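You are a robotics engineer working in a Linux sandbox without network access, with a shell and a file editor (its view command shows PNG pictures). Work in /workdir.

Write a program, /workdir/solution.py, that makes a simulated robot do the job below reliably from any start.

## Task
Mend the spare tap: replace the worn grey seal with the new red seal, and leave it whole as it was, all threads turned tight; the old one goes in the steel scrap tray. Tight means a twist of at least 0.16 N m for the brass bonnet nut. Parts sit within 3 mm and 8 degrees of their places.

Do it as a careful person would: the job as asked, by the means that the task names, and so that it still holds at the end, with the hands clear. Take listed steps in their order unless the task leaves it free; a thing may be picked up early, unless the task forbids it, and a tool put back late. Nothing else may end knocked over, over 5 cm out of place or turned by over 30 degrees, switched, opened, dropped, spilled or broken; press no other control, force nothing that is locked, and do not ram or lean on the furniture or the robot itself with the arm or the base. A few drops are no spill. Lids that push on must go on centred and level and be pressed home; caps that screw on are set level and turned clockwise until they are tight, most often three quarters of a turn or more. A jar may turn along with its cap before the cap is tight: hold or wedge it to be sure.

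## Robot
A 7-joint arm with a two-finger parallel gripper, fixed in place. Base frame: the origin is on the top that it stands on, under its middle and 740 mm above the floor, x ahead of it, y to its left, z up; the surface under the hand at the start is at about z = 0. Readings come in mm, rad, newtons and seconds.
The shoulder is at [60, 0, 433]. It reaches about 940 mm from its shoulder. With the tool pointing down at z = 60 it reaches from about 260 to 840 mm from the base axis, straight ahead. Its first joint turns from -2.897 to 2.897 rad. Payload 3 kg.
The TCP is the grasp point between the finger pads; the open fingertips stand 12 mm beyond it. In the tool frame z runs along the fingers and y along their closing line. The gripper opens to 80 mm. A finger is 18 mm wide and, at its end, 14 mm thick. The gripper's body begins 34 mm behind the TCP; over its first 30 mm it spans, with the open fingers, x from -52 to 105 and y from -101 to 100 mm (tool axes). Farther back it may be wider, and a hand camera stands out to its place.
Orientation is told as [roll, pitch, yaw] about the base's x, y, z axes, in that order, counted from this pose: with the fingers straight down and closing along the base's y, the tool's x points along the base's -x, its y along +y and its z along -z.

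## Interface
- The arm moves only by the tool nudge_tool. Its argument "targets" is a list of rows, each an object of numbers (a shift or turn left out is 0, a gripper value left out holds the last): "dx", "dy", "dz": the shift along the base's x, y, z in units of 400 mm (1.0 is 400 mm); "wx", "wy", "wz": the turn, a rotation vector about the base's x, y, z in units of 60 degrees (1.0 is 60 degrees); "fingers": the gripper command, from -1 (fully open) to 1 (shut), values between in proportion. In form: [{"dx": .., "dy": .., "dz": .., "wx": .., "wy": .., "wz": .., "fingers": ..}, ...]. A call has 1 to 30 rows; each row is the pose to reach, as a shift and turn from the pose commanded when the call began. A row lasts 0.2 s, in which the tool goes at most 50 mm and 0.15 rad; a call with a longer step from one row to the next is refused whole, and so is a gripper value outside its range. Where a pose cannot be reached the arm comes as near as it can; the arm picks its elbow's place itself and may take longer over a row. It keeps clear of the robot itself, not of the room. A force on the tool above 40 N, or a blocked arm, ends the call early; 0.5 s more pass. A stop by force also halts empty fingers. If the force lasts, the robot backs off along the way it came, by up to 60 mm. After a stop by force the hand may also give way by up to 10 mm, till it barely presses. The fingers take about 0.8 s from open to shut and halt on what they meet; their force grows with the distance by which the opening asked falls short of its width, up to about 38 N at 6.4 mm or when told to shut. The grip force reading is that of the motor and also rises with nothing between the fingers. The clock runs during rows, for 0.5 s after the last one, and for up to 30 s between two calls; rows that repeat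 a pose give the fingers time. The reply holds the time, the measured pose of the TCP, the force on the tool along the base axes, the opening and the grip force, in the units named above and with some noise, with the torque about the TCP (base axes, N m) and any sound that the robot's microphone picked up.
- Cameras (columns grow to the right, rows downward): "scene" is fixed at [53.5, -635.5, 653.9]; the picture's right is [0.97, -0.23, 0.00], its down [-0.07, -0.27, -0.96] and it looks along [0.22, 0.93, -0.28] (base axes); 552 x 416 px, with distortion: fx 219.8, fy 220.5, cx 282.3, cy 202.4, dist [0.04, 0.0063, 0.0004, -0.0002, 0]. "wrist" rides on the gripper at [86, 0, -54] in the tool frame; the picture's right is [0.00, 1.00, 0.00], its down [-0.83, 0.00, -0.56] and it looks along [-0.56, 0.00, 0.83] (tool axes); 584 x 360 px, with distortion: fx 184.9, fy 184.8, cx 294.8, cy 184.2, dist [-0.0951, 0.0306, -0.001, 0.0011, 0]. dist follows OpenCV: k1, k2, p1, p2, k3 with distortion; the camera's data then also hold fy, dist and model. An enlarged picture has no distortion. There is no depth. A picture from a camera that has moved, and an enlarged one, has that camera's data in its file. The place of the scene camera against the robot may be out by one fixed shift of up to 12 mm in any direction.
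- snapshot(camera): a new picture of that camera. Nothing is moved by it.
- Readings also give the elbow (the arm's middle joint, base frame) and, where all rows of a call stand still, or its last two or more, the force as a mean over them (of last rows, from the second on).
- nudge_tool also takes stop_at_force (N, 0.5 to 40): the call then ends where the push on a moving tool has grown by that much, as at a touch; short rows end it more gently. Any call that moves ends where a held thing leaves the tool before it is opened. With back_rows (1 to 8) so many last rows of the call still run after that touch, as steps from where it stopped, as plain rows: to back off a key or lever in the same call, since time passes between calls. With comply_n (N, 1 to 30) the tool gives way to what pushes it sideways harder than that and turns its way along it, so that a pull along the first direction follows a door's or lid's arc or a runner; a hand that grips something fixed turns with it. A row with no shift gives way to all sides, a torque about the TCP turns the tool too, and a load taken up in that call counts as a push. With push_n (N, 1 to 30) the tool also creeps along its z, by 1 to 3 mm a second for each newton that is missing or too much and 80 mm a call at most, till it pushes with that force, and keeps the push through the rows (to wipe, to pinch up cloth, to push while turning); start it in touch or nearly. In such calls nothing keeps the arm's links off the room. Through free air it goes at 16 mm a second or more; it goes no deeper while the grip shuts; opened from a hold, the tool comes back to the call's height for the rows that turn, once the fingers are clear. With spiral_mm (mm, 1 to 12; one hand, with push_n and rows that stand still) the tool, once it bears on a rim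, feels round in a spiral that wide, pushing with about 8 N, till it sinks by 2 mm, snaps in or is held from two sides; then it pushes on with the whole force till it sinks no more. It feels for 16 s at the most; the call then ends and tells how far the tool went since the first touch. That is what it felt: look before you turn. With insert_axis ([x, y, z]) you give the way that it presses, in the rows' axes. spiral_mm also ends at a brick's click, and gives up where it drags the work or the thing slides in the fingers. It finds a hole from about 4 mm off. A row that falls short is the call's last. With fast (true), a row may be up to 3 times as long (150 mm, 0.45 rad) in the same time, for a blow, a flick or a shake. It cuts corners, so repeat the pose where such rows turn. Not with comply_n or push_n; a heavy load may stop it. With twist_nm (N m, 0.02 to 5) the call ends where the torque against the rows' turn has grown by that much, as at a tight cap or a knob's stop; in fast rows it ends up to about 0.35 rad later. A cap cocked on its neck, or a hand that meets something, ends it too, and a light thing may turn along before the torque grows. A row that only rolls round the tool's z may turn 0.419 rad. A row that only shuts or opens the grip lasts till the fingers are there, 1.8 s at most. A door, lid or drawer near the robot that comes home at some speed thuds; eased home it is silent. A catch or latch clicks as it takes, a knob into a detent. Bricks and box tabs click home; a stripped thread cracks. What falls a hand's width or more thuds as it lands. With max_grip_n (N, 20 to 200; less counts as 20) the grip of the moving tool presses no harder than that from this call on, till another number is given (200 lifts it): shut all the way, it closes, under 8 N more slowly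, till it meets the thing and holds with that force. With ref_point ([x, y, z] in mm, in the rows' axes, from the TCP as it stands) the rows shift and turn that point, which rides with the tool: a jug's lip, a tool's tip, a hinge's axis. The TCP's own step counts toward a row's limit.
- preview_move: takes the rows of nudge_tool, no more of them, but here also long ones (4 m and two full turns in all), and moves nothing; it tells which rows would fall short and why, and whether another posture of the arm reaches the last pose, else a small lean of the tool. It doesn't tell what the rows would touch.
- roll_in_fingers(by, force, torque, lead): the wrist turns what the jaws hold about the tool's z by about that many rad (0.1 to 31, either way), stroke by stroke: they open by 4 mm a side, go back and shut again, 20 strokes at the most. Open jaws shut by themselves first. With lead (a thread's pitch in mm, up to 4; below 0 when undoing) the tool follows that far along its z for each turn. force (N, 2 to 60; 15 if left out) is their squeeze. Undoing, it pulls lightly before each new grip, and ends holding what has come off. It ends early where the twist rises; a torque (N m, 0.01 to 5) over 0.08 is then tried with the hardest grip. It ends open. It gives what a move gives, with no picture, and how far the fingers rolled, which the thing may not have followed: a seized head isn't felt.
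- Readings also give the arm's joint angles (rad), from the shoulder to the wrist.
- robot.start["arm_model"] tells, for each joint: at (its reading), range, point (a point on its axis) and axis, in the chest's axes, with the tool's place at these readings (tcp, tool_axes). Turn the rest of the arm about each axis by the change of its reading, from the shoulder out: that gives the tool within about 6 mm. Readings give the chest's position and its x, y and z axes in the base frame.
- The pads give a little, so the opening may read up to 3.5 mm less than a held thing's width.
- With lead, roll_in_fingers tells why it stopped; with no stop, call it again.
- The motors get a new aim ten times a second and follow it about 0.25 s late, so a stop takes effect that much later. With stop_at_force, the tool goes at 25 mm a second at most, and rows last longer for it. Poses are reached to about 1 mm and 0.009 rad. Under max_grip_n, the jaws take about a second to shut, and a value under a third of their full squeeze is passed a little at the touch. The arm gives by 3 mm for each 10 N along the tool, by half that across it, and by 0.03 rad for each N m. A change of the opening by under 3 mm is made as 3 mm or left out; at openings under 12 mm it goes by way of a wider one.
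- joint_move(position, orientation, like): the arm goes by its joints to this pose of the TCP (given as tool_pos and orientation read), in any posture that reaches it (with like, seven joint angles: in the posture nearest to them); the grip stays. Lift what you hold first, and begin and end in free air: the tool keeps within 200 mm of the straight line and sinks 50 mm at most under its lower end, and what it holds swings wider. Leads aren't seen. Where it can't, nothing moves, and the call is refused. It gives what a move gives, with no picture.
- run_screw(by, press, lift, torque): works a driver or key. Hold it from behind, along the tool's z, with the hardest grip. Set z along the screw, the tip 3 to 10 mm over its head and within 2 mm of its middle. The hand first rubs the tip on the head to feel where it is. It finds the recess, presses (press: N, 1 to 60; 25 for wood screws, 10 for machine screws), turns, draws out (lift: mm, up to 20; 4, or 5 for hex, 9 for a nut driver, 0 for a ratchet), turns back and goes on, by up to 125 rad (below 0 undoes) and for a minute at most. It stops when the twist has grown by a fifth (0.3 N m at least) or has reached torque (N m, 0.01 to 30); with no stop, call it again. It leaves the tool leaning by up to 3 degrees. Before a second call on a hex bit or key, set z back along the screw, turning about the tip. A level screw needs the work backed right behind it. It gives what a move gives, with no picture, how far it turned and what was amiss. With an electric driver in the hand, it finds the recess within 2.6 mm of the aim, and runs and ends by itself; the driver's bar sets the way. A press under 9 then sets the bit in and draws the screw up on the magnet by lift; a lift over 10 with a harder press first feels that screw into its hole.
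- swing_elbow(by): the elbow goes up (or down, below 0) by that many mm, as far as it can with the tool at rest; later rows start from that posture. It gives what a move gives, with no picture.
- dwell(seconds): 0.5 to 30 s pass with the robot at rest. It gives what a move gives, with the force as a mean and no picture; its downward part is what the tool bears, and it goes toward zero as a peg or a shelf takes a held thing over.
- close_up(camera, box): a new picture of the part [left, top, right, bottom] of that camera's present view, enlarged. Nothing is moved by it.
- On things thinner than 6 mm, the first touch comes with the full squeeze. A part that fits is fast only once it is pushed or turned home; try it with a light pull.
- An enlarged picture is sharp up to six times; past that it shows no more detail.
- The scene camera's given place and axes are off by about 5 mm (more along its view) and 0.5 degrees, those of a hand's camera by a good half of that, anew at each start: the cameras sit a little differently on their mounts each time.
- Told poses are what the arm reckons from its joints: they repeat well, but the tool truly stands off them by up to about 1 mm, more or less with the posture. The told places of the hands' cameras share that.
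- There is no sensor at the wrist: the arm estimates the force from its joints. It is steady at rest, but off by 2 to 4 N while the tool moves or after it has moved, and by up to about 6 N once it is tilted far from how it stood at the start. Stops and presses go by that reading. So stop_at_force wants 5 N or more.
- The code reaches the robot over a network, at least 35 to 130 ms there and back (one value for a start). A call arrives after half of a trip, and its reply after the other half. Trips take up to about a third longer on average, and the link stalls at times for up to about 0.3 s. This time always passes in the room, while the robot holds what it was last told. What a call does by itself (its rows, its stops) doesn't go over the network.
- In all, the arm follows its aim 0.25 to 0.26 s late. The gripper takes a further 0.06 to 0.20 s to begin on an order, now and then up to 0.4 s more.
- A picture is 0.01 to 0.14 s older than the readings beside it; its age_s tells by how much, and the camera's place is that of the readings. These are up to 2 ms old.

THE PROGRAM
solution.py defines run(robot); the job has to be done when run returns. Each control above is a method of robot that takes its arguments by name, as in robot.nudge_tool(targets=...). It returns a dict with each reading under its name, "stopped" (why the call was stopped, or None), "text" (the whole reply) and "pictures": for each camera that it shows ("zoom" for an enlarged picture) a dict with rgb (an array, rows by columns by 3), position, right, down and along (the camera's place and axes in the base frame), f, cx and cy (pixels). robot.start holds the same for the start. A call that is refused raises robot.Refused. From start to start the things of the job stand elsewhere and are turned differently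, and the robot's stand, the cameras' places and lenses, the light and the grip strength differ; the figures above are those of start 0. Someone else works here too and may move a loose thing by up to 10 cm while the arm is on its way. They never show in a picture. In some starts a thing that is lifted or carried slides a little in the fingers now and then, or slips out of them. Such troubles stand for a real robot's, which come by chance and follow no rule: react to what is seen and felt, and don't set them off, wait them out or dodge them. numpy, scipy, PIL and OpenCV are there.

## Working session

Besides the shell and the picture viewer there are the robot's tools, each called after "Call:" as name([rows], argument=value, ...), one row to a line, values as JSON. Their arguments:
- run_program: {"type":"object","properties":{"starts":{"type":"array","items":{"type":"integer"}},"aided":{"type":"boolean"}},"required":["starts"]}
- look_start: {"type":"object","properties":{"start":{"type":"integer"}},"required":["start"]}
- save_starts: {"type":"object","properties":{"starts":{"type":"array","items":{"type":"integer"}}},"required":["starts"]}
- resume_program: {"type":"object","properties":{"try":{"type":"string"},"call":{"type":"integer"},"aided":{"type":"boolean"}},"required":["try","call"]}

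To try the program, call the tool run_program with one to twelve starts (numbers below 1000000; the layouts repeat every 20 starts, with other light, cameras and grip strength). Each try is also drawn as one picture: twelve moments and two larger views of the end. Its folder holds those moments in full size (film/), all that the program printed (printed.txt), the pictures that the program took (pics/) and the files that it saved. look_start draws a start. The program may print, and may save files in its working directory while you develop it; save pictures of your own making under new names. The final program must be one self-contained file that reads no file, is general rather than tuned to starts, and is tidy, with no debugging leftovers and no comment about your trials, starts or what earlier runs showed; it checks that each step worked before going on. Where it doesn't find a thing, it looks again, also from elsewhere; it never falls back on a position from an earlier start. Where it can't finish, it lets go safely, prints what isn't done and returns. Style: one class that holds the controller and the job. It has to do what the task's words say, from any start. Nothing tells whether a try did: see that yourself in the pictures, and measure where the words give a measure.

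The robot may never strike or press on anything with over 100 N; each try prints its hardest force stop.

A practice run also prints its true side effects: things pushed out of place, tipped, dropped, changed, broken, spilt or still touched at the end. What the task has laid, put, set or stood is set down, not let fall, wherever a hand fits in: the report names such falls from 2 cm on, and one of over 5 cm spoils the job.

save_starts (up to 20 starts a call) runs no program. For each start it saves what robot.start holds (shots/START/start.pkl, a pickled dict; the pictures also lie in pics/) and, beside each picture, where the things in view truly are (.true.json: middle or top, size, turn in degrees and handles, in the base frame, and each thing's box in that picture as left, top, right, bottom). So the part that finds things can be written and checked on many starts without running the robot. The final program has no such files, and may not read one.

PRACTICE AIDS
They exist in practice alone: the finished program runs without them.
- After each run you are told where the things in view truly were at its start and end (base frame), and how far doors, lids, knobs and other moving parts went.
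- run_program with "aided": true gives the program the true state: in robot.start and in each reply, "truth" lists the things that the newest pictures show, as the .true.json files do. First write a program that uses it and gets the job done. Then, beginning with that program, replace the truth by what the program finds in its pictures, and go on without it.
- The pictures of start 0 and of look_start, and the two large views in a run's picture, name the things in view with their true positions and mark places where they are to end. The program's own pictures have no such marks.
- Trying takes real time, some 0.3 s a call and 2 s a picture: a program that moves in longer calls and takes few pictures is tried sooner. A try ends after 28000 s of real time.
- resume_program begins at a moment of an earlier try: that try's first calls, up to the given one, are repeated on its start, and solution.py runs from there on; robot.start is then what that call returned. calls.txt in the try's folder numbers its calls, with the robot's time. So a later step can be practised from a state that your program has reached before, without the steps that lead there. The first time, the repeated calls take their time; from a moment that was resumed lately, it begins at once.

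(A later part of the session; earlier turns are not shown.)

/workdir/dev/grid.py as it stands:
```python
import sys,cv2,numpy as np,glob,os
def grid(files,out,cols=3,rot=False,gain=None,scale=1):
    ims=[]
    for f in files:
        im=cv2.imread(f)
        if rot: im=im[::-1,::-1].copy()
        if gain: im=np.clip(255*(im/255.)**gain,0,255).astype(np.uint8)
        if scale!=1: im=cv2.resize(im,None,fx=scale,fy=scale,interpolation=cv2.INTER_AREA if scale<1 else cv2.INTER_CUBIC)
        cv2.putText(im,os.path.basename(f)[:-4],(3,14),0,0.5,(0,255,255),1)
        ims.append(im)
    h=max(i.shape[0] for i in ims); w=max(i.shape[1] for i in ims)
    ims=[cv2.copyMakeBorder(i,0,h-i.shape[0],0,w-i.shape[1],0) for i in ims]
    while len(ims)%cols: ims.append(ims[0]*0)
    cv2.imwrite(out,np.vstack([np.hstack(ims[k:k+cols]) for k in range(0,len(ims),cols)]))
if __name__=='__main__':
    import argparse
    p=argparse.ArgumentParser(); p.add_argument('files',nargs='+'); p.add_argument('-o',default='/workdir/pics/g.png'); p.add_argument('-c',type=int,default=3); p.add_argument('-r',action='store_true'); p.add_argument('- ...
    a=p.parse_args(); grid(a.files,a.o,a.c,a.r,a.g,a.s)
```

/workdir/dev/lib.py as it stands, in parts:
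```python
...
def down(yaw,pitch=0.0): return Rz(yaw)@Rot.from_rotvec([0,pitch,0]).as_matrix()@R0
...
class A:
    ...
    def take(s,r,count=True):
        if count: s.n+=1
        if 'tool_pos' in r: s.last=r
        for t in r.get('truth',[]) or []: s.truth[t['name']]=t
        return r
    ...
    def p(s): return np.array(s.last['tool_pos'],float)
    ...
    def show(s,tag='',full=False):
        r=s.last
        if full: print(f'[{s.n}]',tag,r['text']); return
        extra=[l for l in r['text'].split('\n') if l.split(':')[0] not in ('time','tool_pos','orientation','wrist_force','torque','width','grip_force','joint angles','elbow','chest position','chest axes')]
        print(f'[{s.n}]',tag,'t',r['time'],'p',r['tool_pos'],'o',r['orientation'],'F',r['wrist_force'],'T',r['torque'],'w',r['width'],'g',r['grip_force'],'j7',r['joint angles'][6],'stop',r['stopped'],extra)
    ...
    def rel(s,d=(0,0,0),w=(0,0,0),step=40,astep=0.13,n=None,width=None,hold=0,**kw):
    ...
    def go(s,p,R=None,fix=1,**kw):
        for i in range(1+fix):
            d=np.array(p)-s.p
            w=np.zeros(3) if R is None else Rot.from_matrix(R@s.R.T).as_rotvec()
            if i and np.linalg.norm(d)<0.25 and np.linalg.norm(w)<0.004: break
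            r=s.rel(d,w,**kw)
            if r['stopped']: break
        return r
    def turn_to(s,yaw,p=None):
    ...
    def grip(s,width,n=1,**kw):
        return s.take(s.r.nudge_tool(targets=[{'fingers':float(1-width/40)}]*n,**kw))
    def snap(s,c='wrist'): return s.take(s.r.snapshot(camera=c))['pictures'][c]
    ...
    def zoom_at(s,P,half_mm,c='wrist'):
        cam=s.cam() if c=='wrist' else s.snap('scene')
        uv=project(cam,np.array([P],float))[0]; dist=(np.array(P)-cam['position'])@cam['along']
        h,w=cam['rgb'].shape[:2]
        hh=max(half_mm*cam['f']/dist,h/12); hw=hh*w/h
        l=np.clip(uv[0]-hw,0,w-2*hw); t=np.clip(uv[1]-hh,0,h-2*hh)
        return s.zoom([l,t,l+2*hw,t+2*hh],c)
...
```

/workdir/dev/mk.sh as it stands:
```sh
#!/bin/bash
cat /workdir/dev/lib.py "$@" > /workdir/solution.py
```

View /workdir/pics/g.png

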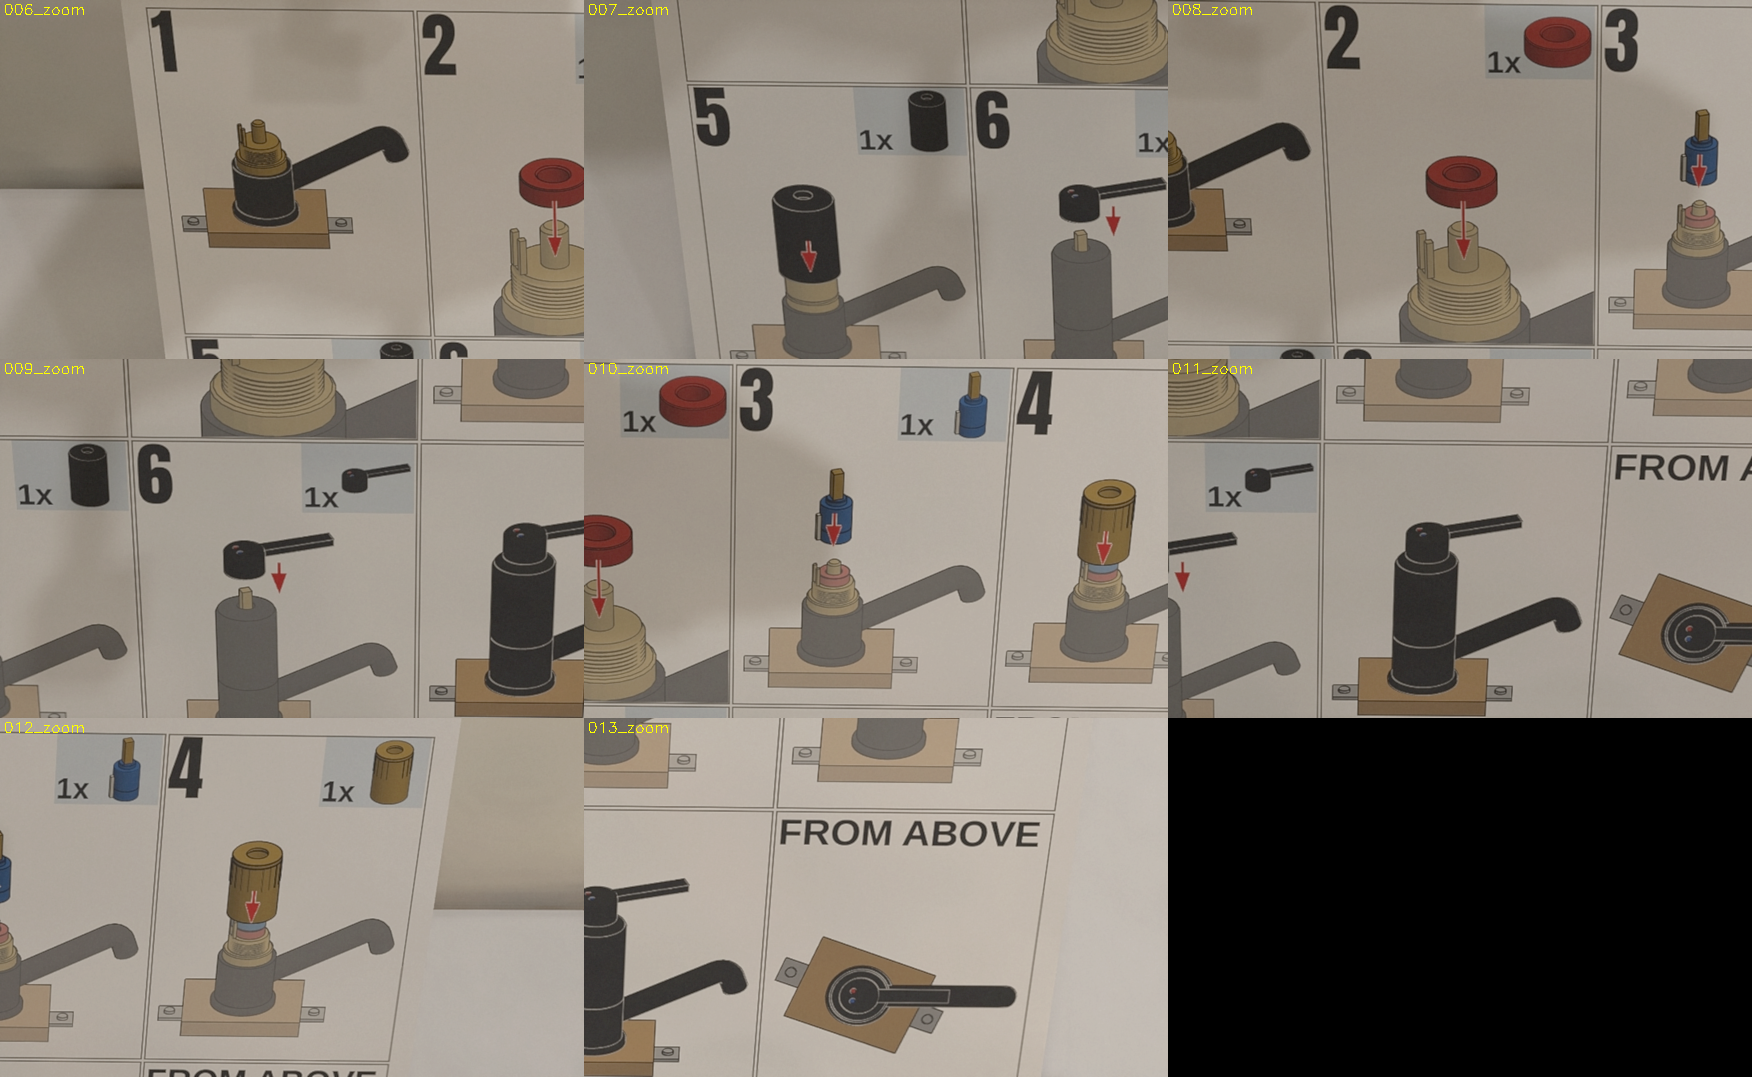

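```bash
cd /workdir; cat > dev/e2.py <<'EOF'
def run(robot):
    a=A(robot)
    T=np.array(a.truth['black shroud']['centre']); yaw=np.radians(a.truth['black shroud']['yaw']+90)
    x,y=T[:2]
    a.turn_to(yaw,[x,y,330]); a.show()
    a.go([x,y,215],down(yaw)); a.show(); a.snap(); a.zoom_at([x,y,150],50)
    a.go([x,y,163],down(yaw),step=20); a.show(); a.snap()
    a.grip(0); a.show('grip'); a.snap()
    for i in range(12):
        a.rel((0,0,3),hold=2); a.show('pull')
    a.rel((0,0,30)); a.show(); a.snap(); a.zoom_at([x,y,160],30)
    a.zoom_at([x,y,160],100,'scene')
    print(a.truth)
    # park
    P=[450,-160]
    a.go(P+[230],down(yaw)); a.go(P+[35],down(yaw)); a.show()
    a.rel((0,0,-30),n=6,stop_at_force=6); a.show('down',True)
    a.snap()
    a.grip(80); a.show(); a.snap()
    a.rel((0,0,60)); a.snap(); a.zoom_at(P+[10],60)
    print(a.truth)
    a.go(P+[230],down(yaw)); a.go([x,y,230],down(yaw)); a.snap()
    a.go([x,y,190],down(yaw)); a.snap(); a.zoom_at([x,y,160],30)
    print(a.truth)
EOF
dev/mk.sh dev/e2.py
```

```text
(no output)
```

Call:
run_program(starts=[0], aided=true)

```text
start 0: the program ran to its end; ended at 42 s after 49 calls; force stops 0; side effects: none; picture: runs/004_start0/film.png
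truly, at the start (base frame, mm): new red seal middle [391.0, 67.0, 5.0], turned 91.0 degrees; black tap handle middle [579.0, 76.0, 163.0], turned -70.0 degrees; black shroud middle [550.0, 65.0, 109.0], turned -70.0 degrees; scrap top [517.0, -45.0, 4.0], turned 71.0 degrees; leaflet middle [442.0, 249.0, 133.0], turned 0.0 degrees
truly, at the end (base frame, mm): new red seal middle [391.0, 67.0, 5.0], turned 91.0 degrees; blue tap cartridge middle [548.0, 65.0, 134.0], turned -70.0 degrees; black tap handle middle [479.0, -149.0, 12.0], turned -69.0 degrees; brass bonnet nut middle [550.0, 65.0, 110.0], turned -70.0 degrees; black shroud middle [550.0, 65.0, 109.0], turned -70.0 degrees; scrap top [517.0, -45.0, 4.0], turned 71.0 degrees; steel scrap tray middle [517.0, -45.0, 11.0], turned 71.0 degrees; leaflet middle [442.0, 249.0, 133.0], turned 0.0 degrees
as far along as the tool got
[36]  t 32.9 p [450.2, -160.0, 12.1] o [0.0, 0.0, 0.342] F [0.3, 0.0, -0.3] T [-0.05, 0.11, -0.01] w 79.9 g 0.1 j7 -1.473 stop None ['mean force: [0.42, -0.21, -0.35]', "joints allow a turn about the tool's z of: [3.84, -3.84]"]
{'new red seal': {'name': 'new red seal', 'centre': [391.0, 67.0, 5.0], 'size': [28.0, 27.0, 9.0], 'yaw': 91.0, 'tilt': 0, 'foot_top_z': [0.0, 9.0]}, 'black tap handle': {'name': 'black tap handle', 'centre': [479.0, -149.0, 12.0], 'size': [36.0, 98.0, 24.0], 'yaw': -69.0, 'tilt': 0, 'foot_top_z': [0.0, 24.0]}, 'black shroud': {'name': 'black shroud', 'centre': [550.0, 65.0, 109.0], 'size': [53.0, 53.0, 83.0], 'yaw': -70.0, 'tilt': 0, 'foot_top_z': [67.0, 150.0]}, 'scrap': {'name': 'scrap', 'top': [517.0, -45.0, 4.0], 'size': [104.0, 84.0], 'yaw': 71.0}, 'leaflet': {'name': 'leaflet', 'centre': [442.0, 249.0, 133.0], 'size': [420.0, 193.0, 265.0], 'yaw':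 0.0, 'tilt': 0, 'foot_top_z': [0.0, 265.0]}, 'steel scrap tray': {'name': 'steel scrap tray', 'centre': [517.0, -45.0, 11.0], 'size': [110.0, 90.0, 22.0], 'yaw': 71.0, 'tilt': 0, 'foot_top_z': [0.0, 22.0]}, 'blue tap cartridge': {'name': 'blue tap cartridge', 'centre': [548.0, 65.0, 134.0], 'size': [28.0, 32.0, 66.0], 'yaw': -70.0, 'tilt': 0, 'foot_top_z': [101.0, 167.0]}}
{'new red seal': {'name': 'new red seal', 'centre': [391.0, 67.0, 5.0], 'size': [28.0, 27.0, 9.0], 'yaw': 91.0, 'tilt': 0, 'foot_top_z': [0.0, 9.0]}, 'black tap handle': {'name': 'black tap handle', 'centre': [479.0, -149.0, 12.0], 'size': [36.0, 98.0, 24.0], 'yaw': -69.0, 'tilt': 0, 'foot_top_z': [0.0, 24.0]}, 'black shroud': {'name': 'black shroud', 'centre': [550.0, 65.0, 109.0], 'size': [53.0, 53.0, 83.0], 'yaw': -70.0, 'tilt': 0, 'foot_top_z': [67.0, 150.0]}, 'scrap': {'name': 'scrap', 'top': [517.0, -45.0, 4.0], 'size': [104.0, 84.0], 'yaw': 71.0}, 'leaflet': {'name': 'leaflet', 'centre': [442.0, 249.0, 133.0], 'size': [420.0, 193.0, 265.0], 'yaw': 0.0, 'tilt': 0, 'foot_top_z': [0.0, 265.0]}, 'steel scrap tray': {'name': 'steel scrap tray', 'centre': [517.0, -45.0, 11.0], 'size': [110.0, 90.0, 22.0], 'yaw': 71.0, 'tilt': 0, 'foot_top_z': [0.0, 22.0]}, 'blue tap cartridge': {'name': 'blue tap cartridge', 'centre': [548.0, 65.0, 134.0], 'size': [28.0, 32.0, 66.0], 'yaw': -70.0, 'tilt': 0, 'foot_top_z': [101.0, 167.0]}, 'brass bonnet nut': {'name': 'brass bonnet nut', 'centre': [550.0, 65.0, 110.0], 'size': [45.0, 45.0, 62.0], 'yaw': -70.0, 'tilt': 0, 'foot_top_z': [79.0, 141.0]}}
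```

```bash
cd /workdir; cut -c1-230 runs/004_start0/printed.txt | grep -v "^{"; python3 dev/grid.py $(ls runs/004_start0/pics/*.png | tail -n +3) -g 0.7
```

```text
[3]  t 4.0 p [550.2, 65.9, 328.9] o [-0.007, 0.004, 0.346] F [1.3, -0.5, -0.4] T [0.07, 0.0, -0.06] w 79.9 g 0.1 j7 -0.194 stop None ["joints allow a turn about the tool's z of: [2.269, -3.316]"]
[5]  t 6.0 p [550.5, 65.3, 215.2] o [0.002, 0.0, 0.354] F [0.5, -0.4, 0.3] T [-0.04, -0.11, -0.05] w 79.9 g 0.0 j7 -0.403 stop None ["joints allow a turn about the tool's z of: [2.967, -3.491]"]
[9]  t 8.1 p [549.7, 64.4, 163.2] o [-0.003, -0.005, 0.347] F [0.9, -0.7, -1.0] T [0.01, 0.1, 0.1] w 79.9 g 0.1 j7 -0.49 stop None ["joints allow a turn about the tool's z of: [2.967, -4.189]"]
[11] grip t 9.5 p [549.8, 64.5, 163.3] o [-0.003, -0.005, 0.347] F [0.9, -0.8, -0.8] T [-0.03, 0.07, 0.09] w 35.6 g 38.6 j7 -0.49 stop None ['mean force: [0.87, -0.77, -0.92]', "joints allow a turn about the tool's z of: [2.967, -
[13] pull t 10.7 p [549.4, 64.4, 163.6] o [-0.003, -0.005, 0.347] F [0.3, -1.0, -5.7] T [0.0, 0.11, -0.03] w 35.6 g 38.5 j7 -0.489 stop None ['mean force: [0.93, -1.21, -5.46]', "joints allow a turn about the tool's z of: [2.967, 
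[14] pull t 11.9 p [549.5, 64.4, 166.0] o [-0.003, -0.005, 0.347] F [0.7, -1.0, -11.0] T [0.1, -0.04, 0.09] w 35.6 g 38.2 j7 -0.485 stop None ['mean force: [0.07, -0.72, -11.37]', "joints allow a turn about the tool's z of: [2.967
[15] pull t 13.0 p [549.4, 64.2, 168.6] o [-0.003, -0.005, 0.347] F [0.8, -1.1, -10.7] T [0.09, -0.09, -0.05] w 35.6 g 38.4 j7 -0.48 stop None ['mean force: [0.84, -0.86, -10.6]', "joints allow a turn about the tool's z of: [2.967
[16] pull t 14.2 p [549.7, 63.9, 173.4] o [-0.004, -0.007, 0.347] F [1.6, -0.8, -5.5] T [0.0, 0.0, -0.08] w 35.6 g 38.3 j7 -0.471 stop None ['mean force: [1.1, -0.87, -6.17]', "joints allow a turn about the tool's z of: [2.967, -4
[17] pull t 15.3 p [549.7, 64.3, 177.7] o [-0.003, -0.005, 0.347] F [0.5, -0.6, -1.4] T [0.0, 0.01, -0.15] w 35.6 g 38.1 j7 -0.463 stop None ['mean force: [0.37, -0.6, -1.84]', "joints allow a turn about the tool's z of: [2.967, -
[18] pull t 16.5 p [549.8, 64.5, 180.5] o [-0.003, -0.005, 0.347] F [0.9, -0.3, -2.1] T [0.06, 0.02, -0.04] w 35.6 g 37.9 j7 -0.457 stop None ['mean force: [0.84, -0.26, -1.91]', "joints allow a turn about the tool's z of: [2.967,
[19] pull t 17.6 p [549.9, 64.2, 183.5] o [-0.003, -0.005, 0.347] F [0.2, 0.4, -2.1] T [0.02, -0.08, 0.02] w 35.6 g 37.8 j7 -0.452 stop None ['mean force: [0.15, 0.32, -1.96]', "joints allow a turn about the tool's z of: [2.967, -
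[20] pull t 18.8 p [549.9, 64.3, 187.2] o [-0.003, -0.005, 0.347] F [-0.6, 0.1, -1.8] T [-0.11, 0.01, -0.03] w 35.6 g 38.4 j7 -0.445 stop None ['mean force: [-0.75, 0.25, -1.62]', "joints allow a turn about the tool's z of: [2.967
[21] pull t 20.0 p [549.6, 64.2, 189.9] o [-0.003, -0.005, 0.347] F [-0.8, 0.1, -1.2] T [-0.12, -0.07, -0.02] w 35.6 g 38.2 j7 -0.44 stop None ['mean force: [-0.81, 0.03, -1.23]', "joints allow a turn about the tool's z of: [2.967
[22] pull t 21.1 p [549.5, 64.1, 192.7] o [-0.003, -0.005, 0.347] F [-0.8, -0.2, -2.1] T [-0.1, -0.09, -0.19] w 35.6 g 38.0 j7 -0.435 stop None ['mean force: [-0.79, -0.28, -1.94]', "joints allow a turn about the tool's z of: [2.9
[23] pull t 22.3 p [549.7, 64.1, 196.1] o [-0.003, -0.005, 0.347] F [-0.6, -0.7, -2.7] T [0.16, -0.07, -0.21] w 35.6 g 38.2 j7 -0.428 stop None ['mean force: [-0.63, -0.68, -2.7]', "joints allow a turn about the tool's z of: [2.96
[24] pull t 23.4 p [549.8, 64.2, 198.7] o [-0.003, -0.005, 0.347] F [-0.3, -0.2, -2.1] T [-0.03, 0.04, -0.04] w 35.6 g 37.8 j7 -0.422 stop None ['mean force: [-0.39, -0.19, -2.1]', "joints allow a turn about the tool's z of: [2.96
[25]  t 24.2 p [549.8, 64.2, 228.8] o [-0.003, -0.005, 0.347] F [1.3, -1.0, -2.3] T [0.19, 0.12, -0.15] w 35.6 g 38.2 j7 -0.361 stop None ["joints allow a turn about the tool's z of: [2.967, -3.491]"]
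[33]  t 29.6 p [450.5, -160.4, 34.7] o [0.001, 0.0, 0.351] F [0.5, 0.8, -0.3] T [-0.13, 0.03, -0.04] w 35.6 g 38.0 j7 -1.454 stop None ["joints allow a turn about the tool's z of: [3.84, -3.84]"]
[34] down time: 31.4
tool_pos: [450.9, -160.0, 12.2]
orientation: [0.0, 0.0, 0.351]
wrist_force: [-0.2, 0.3, 0.2]
torque: [-0.04, -0.03, 0.0]
width: 35.6
grip_force: 38.1
joint angles: [-0.22, 0.768, -0.005, 2.372, 0.904, 0.003, -1.478]
elbow: [332.1, -61.0, 603.0]
joints allow a turn about the tool's z of: [3.84, -3.84]
chest position: [-0.0, -0.1, 432.9]
chest axes: [[1.0, 0.0, 0.0], [0.0, 1.0, 0.0], [0.0, 0.0, 1.0]]
stopped in row 6: the force on the tool changed by as much as was asked; the commanded pose now lies on the row's line, as far along as the tool got
[36]  t 32.9 p [450.2, -160.0, 12.1] o [0.0, 0.0, 0.342] F [0.3, 0.0, -0.3] T [-0.05, 0.11, -0.01] w 79.9 g 0.1 j7 -1.473 stop None ['mean force: [0.42, -0.21, -0.35]', "joints allow a turn about the tool's z of: [3.84, -3.84]"]
```

View /workdir/pics/g.png

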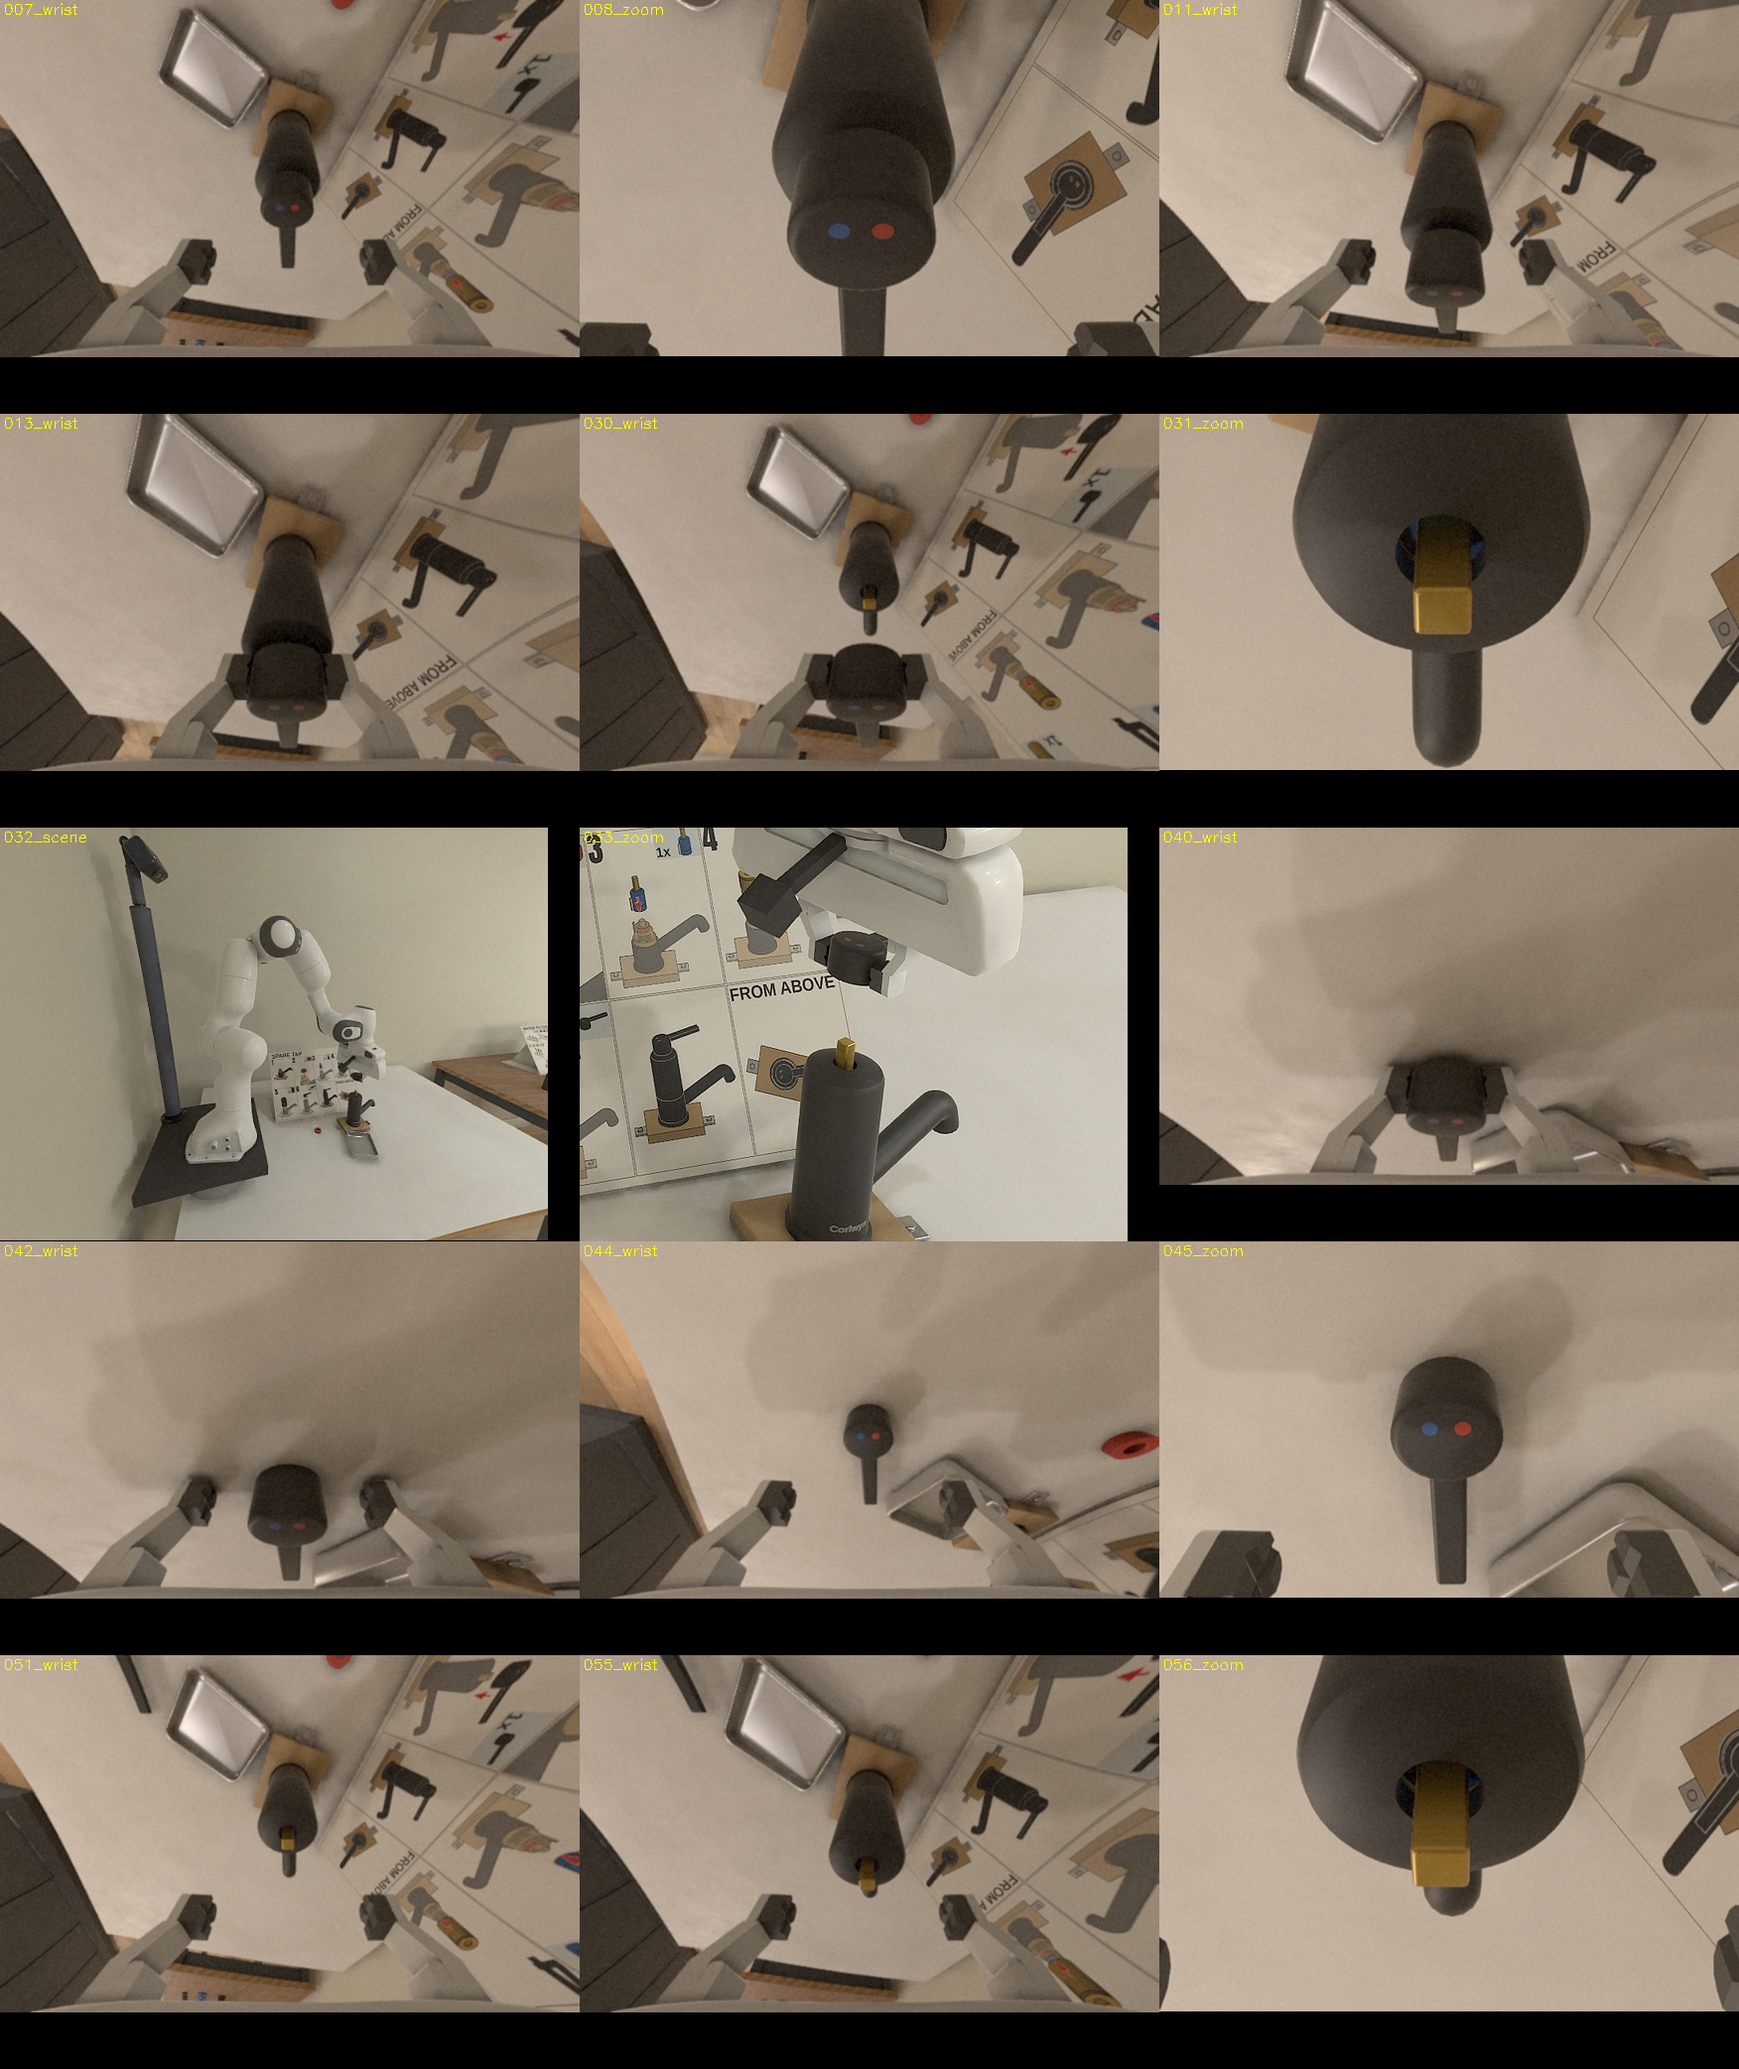

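```bash
cd /workdir; tail -5 runs/004_start0/calls.txt; sed -i "s/'chest position','chest axes')\]/'chest position','chest axes',\"joints allow a turn about the tool's z of\")]/" dev/lib.py
cat >> dev/lib.py <<'EOF'
def tr(a,*names):
    for k,t in a.truth.items():
        if any(n in k for n in names): print('   ',k,t.get('centre'),t['size'],t['yaw'],t.get('tilt'),t.get('foot_top_z'))
EOF
cat > dev/e3.py <<'EOF'
def run(robot):
    a=A(robot); a.snap()
    x,y=550,65; yaw=np.radians(20)
    a.go([x,y,140],down(yaw),step=20); a.show(); a.snap()
    a.grip(0); a.show('grip')
    for i in range(6):
        a.rel((0,0,3),hold=2); a.show('pull')
    a.snap(); tr(a,'shroud','nut')
    if abs(a.last['wrist_force'][2])>15: return
    a.rel((0,0,110),step=15); a.show(); a.snap(); a.zoom_at([x,y,130],50)
    a.zoom_at([x,y,140],100,'scene')
    P=[380,-100]
    a.go(P+[270],down(yaw)); a.go(P+[95],down(yaw)); a.show()
    a.rel((0,0,-30),n=6,stop_at_force=6); a.show('down')
    a.grip(80); a.show()
    a.rel((0,0,60)); a.snap()
    a.go(P+[230],down(yaw)); a.go([x,y,200],down(yaw)); a.snap();a.zoom_at([x,y,120],50)
    a.go([x,y,137],down(yaw),step=20); a.snap()
    tr(a,'shroud','nut','cart','handle')
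EOF
dev/mk.sh dev/e3.py
```

```text
45 39.8 s snapshot
46 41.5 s nudge_tool
47 42.3 s nudge_tool
48 42.3 s snapshot
49 42.4 s close_up
```

Call:
resume_program(try="004_start0", call=49, aided=true)

```text
start 0: the program ran to its end; ended at 74 s after 35 calls; force stops 0; side effects: none; picture: runs/005_start0/film.png
truly, at the start (base frame, mm): new red seal middle [391.0, 67.0, 5.0], turned 91.0 degrees; black tap handle middle [579.0, 76.0, 163.0], turned -70.0 degrees; black shroud middle [550.0, 65.0, 109.0], turned -70.0 degrees; scrap top [517.0, -45.0, 4.0], turned 71.0 degrees; leaflet middle [442.0, 249.0, 133.0], turned 0.0 degrees
truly, at the end (base frame, mm): new red seal middle [391.0, 67.0, 5.0], turned 91.0 degrees; blue tap cartridge middle [548.0, 65.0, 134.0], turned -70.0 degrees; black tap handle middle [479.0, -149.0, 12.0], turned -69.0 degrees; brass bonnet nut middle [550.0, 65.0, 110.0], turned -70.0 degrees; black shroud middle [550.0, 65.0, 110.0], turned -71.0 degrees; scrap top [517.0, -45.0, 4.0], turned 71.0 degrees; steel scrap tray middle [517.0, -45.0, 11.0], turned 71.0 degrees; leaflet middle [442.0, 249.0, 133.0], turned 0.0 degrees
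6.5 p [550.5, 64.5, 140.2] o [0.002, 0.005, 0.351] F [0.2, -0.6, -0.4] T [-0.07, 0.01, -0.03] w 52.6 g 37.5 j7 -0.546 stop None ['mean force: [0.25, -0.82, -0.42]']
[6] pull t 47.7 p [550.6, 64.5, 140.4] o [0.002, 0.005, 0.351] F [3.2, -0.4, -8.3] T [-0.07, -0.05, -0.03] w 52.6 g 37.8 j7 -0.546 stop None ['mean force: [3.2, -0.27, -8.4]']
[7] pull t 48.9 p [550.4, 64.2, 146.4] o [0.002, 0.005, 0.351] F [0.1, -0.8, -1.3] T [0.11, -0.11, -0.09] w 52.6 g 38.0 j7 -0.536 stop None ['mean force: [0.48, -0.64, -2.0]', 'heard: pop']
[8] pull t 50.0 p [550.7, 64.2, 149.0] o [0.002, 0.005, 0.351] F [0.4, -1.5, -1.7] T [0.09, -0.03, -0.03] w 52.6 g 37.9 j7 -0.532 stop None ['mean force: [0.49, -1.29, -1.48]']
[9] pull t 51.2 p [550.6, 64.3, 152.4] o [0.002, 0.005, 0.351] F [0.0, -1.3, -1.3] T [0.18, 0.02, -0.08] w 52.6 g 37.8 j7 -0.525 stop None ['mean force: [-0.16, -1.47, -1.26]']
[10] pull t 52.3 p [550.8, 64.4, 155.3] o [0.002, 0.005, 0.351] F [-0.2, -1.0, -1.5] T [0.02, -0.05, -0.06] w 52.6 g 37.9 j7 -0.52 stop None ['mean force: [-0.13, -1.02, -1.34]']
[11] pull t 53.5 p [550.7, 64.4, 158.0] o [0.002, 0.005, 0.351] F [-0.7, -1.1, -1.4] T [0.16, -0.18, -0.14] w 52.6 g 37.5 j7 -0.515 stop None ['mean force: [-0.59, -1.17, -1.43]']
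    brass bonnet nut [550.0, 65.0, 110.0] [45.0, 45.0, 62.0] -70.0 0 [79.0, 141.0]
    black shroud [550.0, 65.0, 126.0] [53.0, 53.0, 83.0] -70.0 0 [85.0, 168.0]
[13]  t 55.2 p [550.6, 64.5, 232.9] o [0.0, 0.002, 0.351] F [-0.6, -0.3, -2.3] T [0.06, -0.12, -0.13] w 1.3 g 0.0 j7 -0.379 stop stopped in row 6: the held thing left the tool; the commanded pose is now the measured one ['stopped in row 6: the held thing left the tool; the commanded pose is now the measured one']
[22]  t 60.8 p [380.1, -99.5, 94.8] o [0.002, -0.003, 0.347] F [-0.1, -1.3, -0.7] T [0.11, 0.0, -0.05] w 0.0 g 29.1 j7 -1.621 stop None []
[23] down t 62.5 p [379.6, -100.0, 64.9] o [0.002, -0.003, 0.347] F [0.5, 0.0, -0.3] T [0.03, 0.11, 0.1] w 0.0 g 29.5 j7 -1.92 stop None []
[24]  t 64.3 p [379.5, -100.0, 64.9] o [0.002, -0.002, 0.347] F [0.6, 0.0, 0.1] T [0.04, 0.13, 0.09] w 79.7 g 0.1 j7 -1.918 stop None ['mean force: [0.57, -0.02, -0.1]']
    blue tap cartridge [548.0, 65.0, 134.0] [28.0, 32.0, 66.0] -70.0 0 [101.0, 167.0]
    black tap handle [479.0, -149.0, 12.0] [36.0, 98.0, 24.0] -69.0 0 [0.0, 24.0]
    brass bonnet nut [550.0, 65.0, 110.0] [45.0, 45.0, 62.0] -70.0 0 [79.0, 141.0]
    black shroud [550.0, 65.0, 110.0] [53.0, 53.0, 83.0] -71.0 0 [68.0, 151.0]
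```

```bash
cd /workdir; head -3 runs/005_start0/printed.txt; ls runs/005_start0/pics/; python3 dev/grid.py $(ls runs/005_start0/pics/*.png | tail -n 11 | head -6) -g 0.7
```

```text
[3]  t 44.4 p [550.5, 64.8, 139.7] o [0.002, 0.005, 0.351] F [0.0, -0.6, -0.4] T [0.09, -0.06, 0.01] w 79.9 g 0.1 j7 -0.546 stop None []
[5] grip t 46.5 p [550.5, 64.5, 140.2] o [0.002, 0.005, 0.351] F [0.2, -0.6, -0.4] T [-0.07, 0.01, -0.03] w 52.6 g 37.5 j7 -0.546 stop None ['mean force: [0.25, -0.82, -0.42]']
[6] pull t 47.7 p [550.6, 64.5, 140.4] o [0.002, 0.005, 0.351] F [3.2, -0.4, -8.3] T [-0.07, -0.05, -0.03] w 52.6 g 37.8 j7 -0.546 stop None ['mean force: [3.2, -0.27, -8.4]']
057_zoom.json
057_zoom.png
058_wrist.json
058_wrist.png
061_wrist.json
061_wrist.png
071_wrist.json
071_wrist.png
073_wrist.json
073_wrist.png
074_wrist.json
074_wrist.png
075_zoom.json
075_zoom.png
076_scene.json
076_scene.png
077_zoom.json
077_zoom.png
086_wrist.json
086_wrist.png
092_wrist.json
092_wrist.png
093_zoom.json
093_zoom.png
097_wrist.json
097_wrist.png
```

View /workdir/pics/g.png

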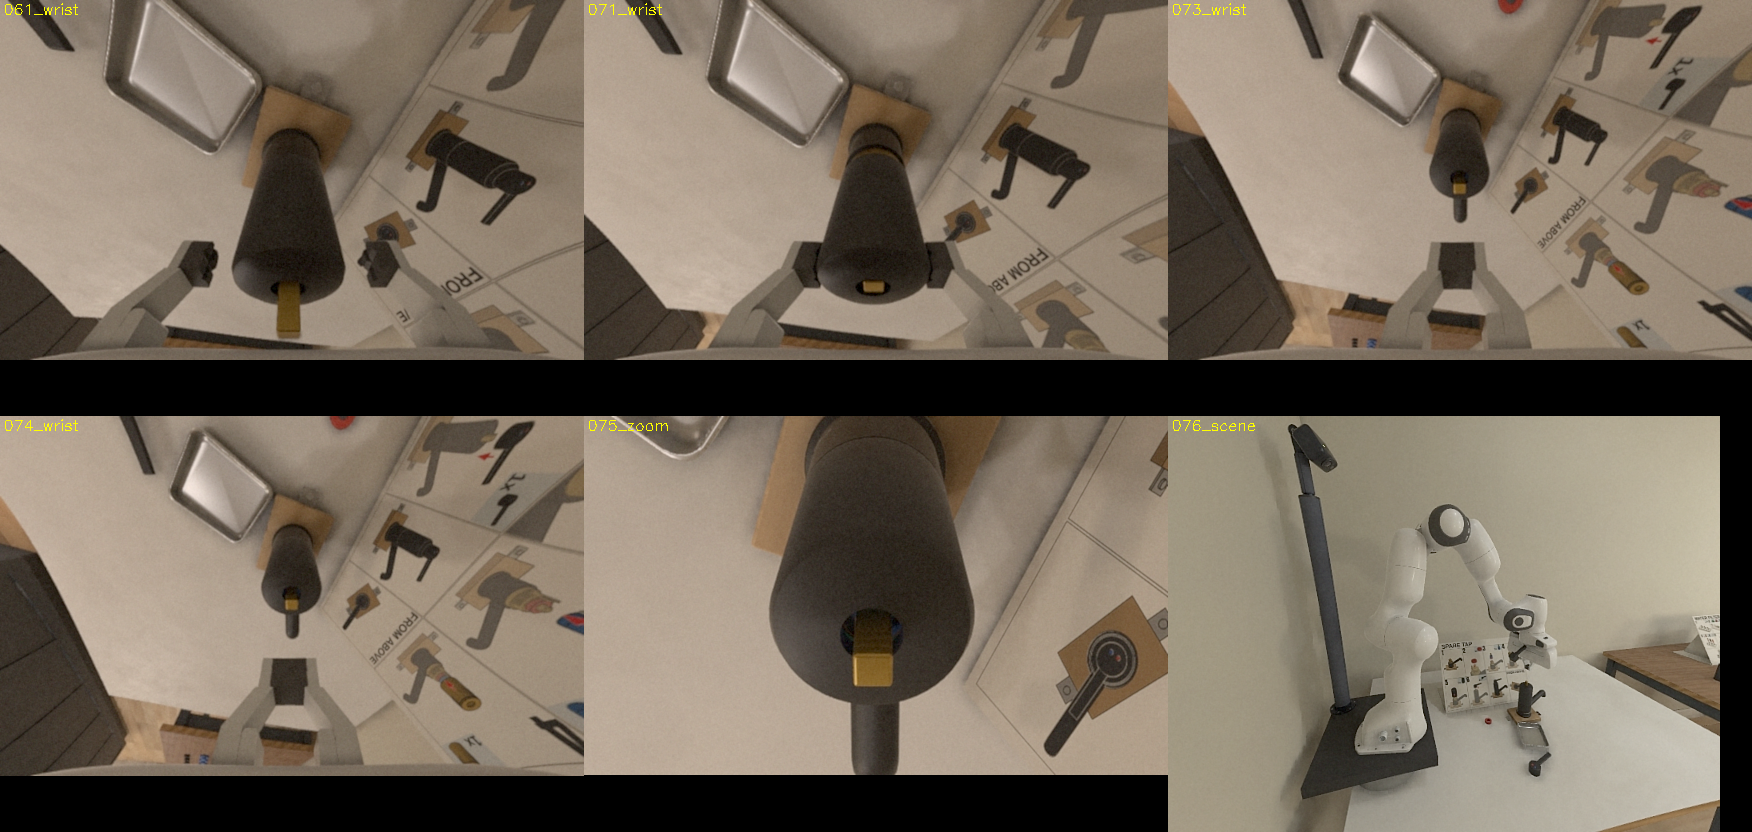

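```bash
cd /workdir; tail -4 runs/005_start0/calls.txt; cat > dev/e3.py <<'EOF'
def run(robot):
    a=A(robot); a.snap()
    x,y=550,65; yaw=np.radians(20)
    a.grip(0); a.show('grip')
    for i in range(2):
        a.rel((0,0,3),hold=2); a.show('pull')
    a.rel((0,0,110),step=15); a.show(); a.snap(); a.zoom_at([x,y,130],50)
    if a.last['width']<20: return
    a.zoom_at([x,y,140],100,'scene')
    P=[380,-100]
    a.go(P+[270],down(yaw)); a.go(P+[95],down(yaw)); a.show()
    a.rel((0,0,-30),n=6,stop_at_force=6); a.show('down')
    a.grip(80); a.show()
    a.rel((0,0,60)); a.snap()
    a.go(P+[230],down(yaw)); a.go([x,y,200],down(yaw)); a.snap();a.zoom_at([x,y,120],50)
    a.go([x,y,137],down(yaw),step=20); a.snap()
    tr(a,'shroud','nut','cart','handle')
EOF
dev/mk.sh dev/e3.py
```

```text
81 72.0 s close_up
82 73.4 s nudge_tool
83 74.2 s nudge_tool
84 74.2 s snapshot
```

Call:
resume_program(try="005_start0", call=84, aided=true)

```text
start 0: the program ran to its end; ended at 77 s after 7 calls; force stops 0; side effects: none; picture: runs/006_start0/film.png
truly, at the start (base frame, mm): new red seal middle [391.0, 67.0, 5.0], turned 91.0 degrees; black tap handle middle [579.0, 76.0, 163.0], turned -70.0 degrees; black shroud middle [550.0, 65.0, 109.0], turned -70.0 degrees; scrap top [517.0, -45.0, 4.0], turned 71.0 degrees; leaflet middle [442.0, 249.0, 133.0], turned 0.0 degrees
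truly, at the end (base frame, mm): new red seal middle [391.0, 67.0, 5.0], turned 91.0 degrees; blue tap cartridge middle [548.0, 64.0, 134.0], turned -70.0 degrees; black tap handle middle [479.0, -149.0, 12.0], turned -69.0 degrees; brass bonnet nut middle [550.0, 65.0, 110.0], turned -70.0 degrees; black shroud middle [386.0, -56.0, 27.0], turned -7.0 degrees; scrap top [517.0, -45.0, 4.0], turned 71.0 degrees; steel scrap tray middle [517.0, -45.0, 11.0], turned 71.0 degrees; leaflet middle [442.0, 249.0, 133.0], turned 0.0 degrees
[2] grip t 73.9 p [550.6, 65.3, 173.2] o [0.002, -0.009, 0.349] F [-0.8, 0.0, 0.1] T [-0.12, -0.13, -0.01] w 7.8 g 37.5 j7 -0.644 stop None ['mean force: [-0.75, 0.04, -0.09]']
[3] pull t 75.0 p [550.4, 65.2, 173.3] o [0.004, -0.011, 0.349] F [1.3, -0.6, -9.2] T [-0.07, -0.15, 0.02] w 7.8 g 38.4 j7 -0.646 stop None ['mean force: [1.58, -0.28, -8.52]']
[4] pull t 76.2 p [550.4, 65.1, 173.4] o [0.002, -0.011, 0.351] F [3.0, -0.6, -15.0] T [-0.08, -0.21, -0.01] w 7.8 g 38.3 j7 -0.644 stop None ['mean force: [2.88, -0.53, -15.13]']
[5]  t 77.2 p [550.5, 65.7, 213.8] o [0.002, -0.01, 0.349] F [0.7, -0.3, -1.3] T [-0.07, -0.06, -0.01] w 0.0 g 27.1 j7 -0.538 stop stopped in row 3: the held thing left the tool; the commanded pose is now the measured one ['stopped in row 3: the held thing left the tool; the commanded pose is now the measured one']
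```

```bash
cd /workdir; cat > dev/e4.py <<'EOF'
def park(a,P,zg,yaw,up=270):
    a.go(list(a.p[:2])+[up],down(yaw),fix=0); a.go(P+[up],down(yaw),fix=0); a.go(P+[zg+12],down(yaw)); a.show('over')
    a.rel((0,0,-20),n=5,stop_at_force=6); a.show('down')
    a.grip(min(80,a.last['width']+25)); a.rel((0,0,100)); a.snap(); a.go(P+[up],down(yaw),fix=0)
def run(robot):
    a=A(robot)
    T=np.array(a.truth['black shroud']['centre']); yaw=np.radians(a.truth['black shroud']['yaw']+90)
    x,y=T[:2]
    a.turn_to(yaw,[x,y,330]); a.go([x,y,163],down(yaw),step=30)
    a.grip(0); a.rel((0,0,30),step=5); a.show('pulled'); a.snap(); tr(a,'handle')
    park(a,[440,-170],12,yaw); tr(a,'handle')
    a.go([x,y,270],down(yaw),width=80); a.go([x,y,136],down(yaw),step=30)
    a.grip(0); a.rel((0,0,15),step=3); a.show('pulled'); a.rel((0,0,110),step=15); a.show(); a.snap(); a.zoom_at([x,y,130],50)
    if a.last['width']<20: return
    park(a,[560,-170],69,yaw); tr(a,'shroud')
    a.go([x,y,270],down(yaw),width=80); a.go([x,y,190],down(yaw)); a.snap(); a.zoom_at([x,y,120],50); a.zoom_at([x,y,120],70,'scene')
    a.go([x,y,135],down(yaw),step=30); a.snap(); a.show()
    a.grip(0); a.show('grip')
    for i in range(8):
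        a.rel(w=(0,0,0.03),hold=2); a.show('twist')
    for i in range(4):
        a.rel(w=(0,0,0.4),hold=2); a.show('twist'); 
    a.snap();tr(a,'nut')
    a.grip(60); a.go([x,y,135],down(yaw))
    for i in range(3):
        a.take(robot.roll_in_fingers(by=-6.28,lead=-1.5,force=30)); a.show('roll'); a.snap(); tr(a,'nut','cart')
        if a.last['grip_force']>5: break
EOF
dev/mk.sh dev/e4.py
```

```text
(no output)
```

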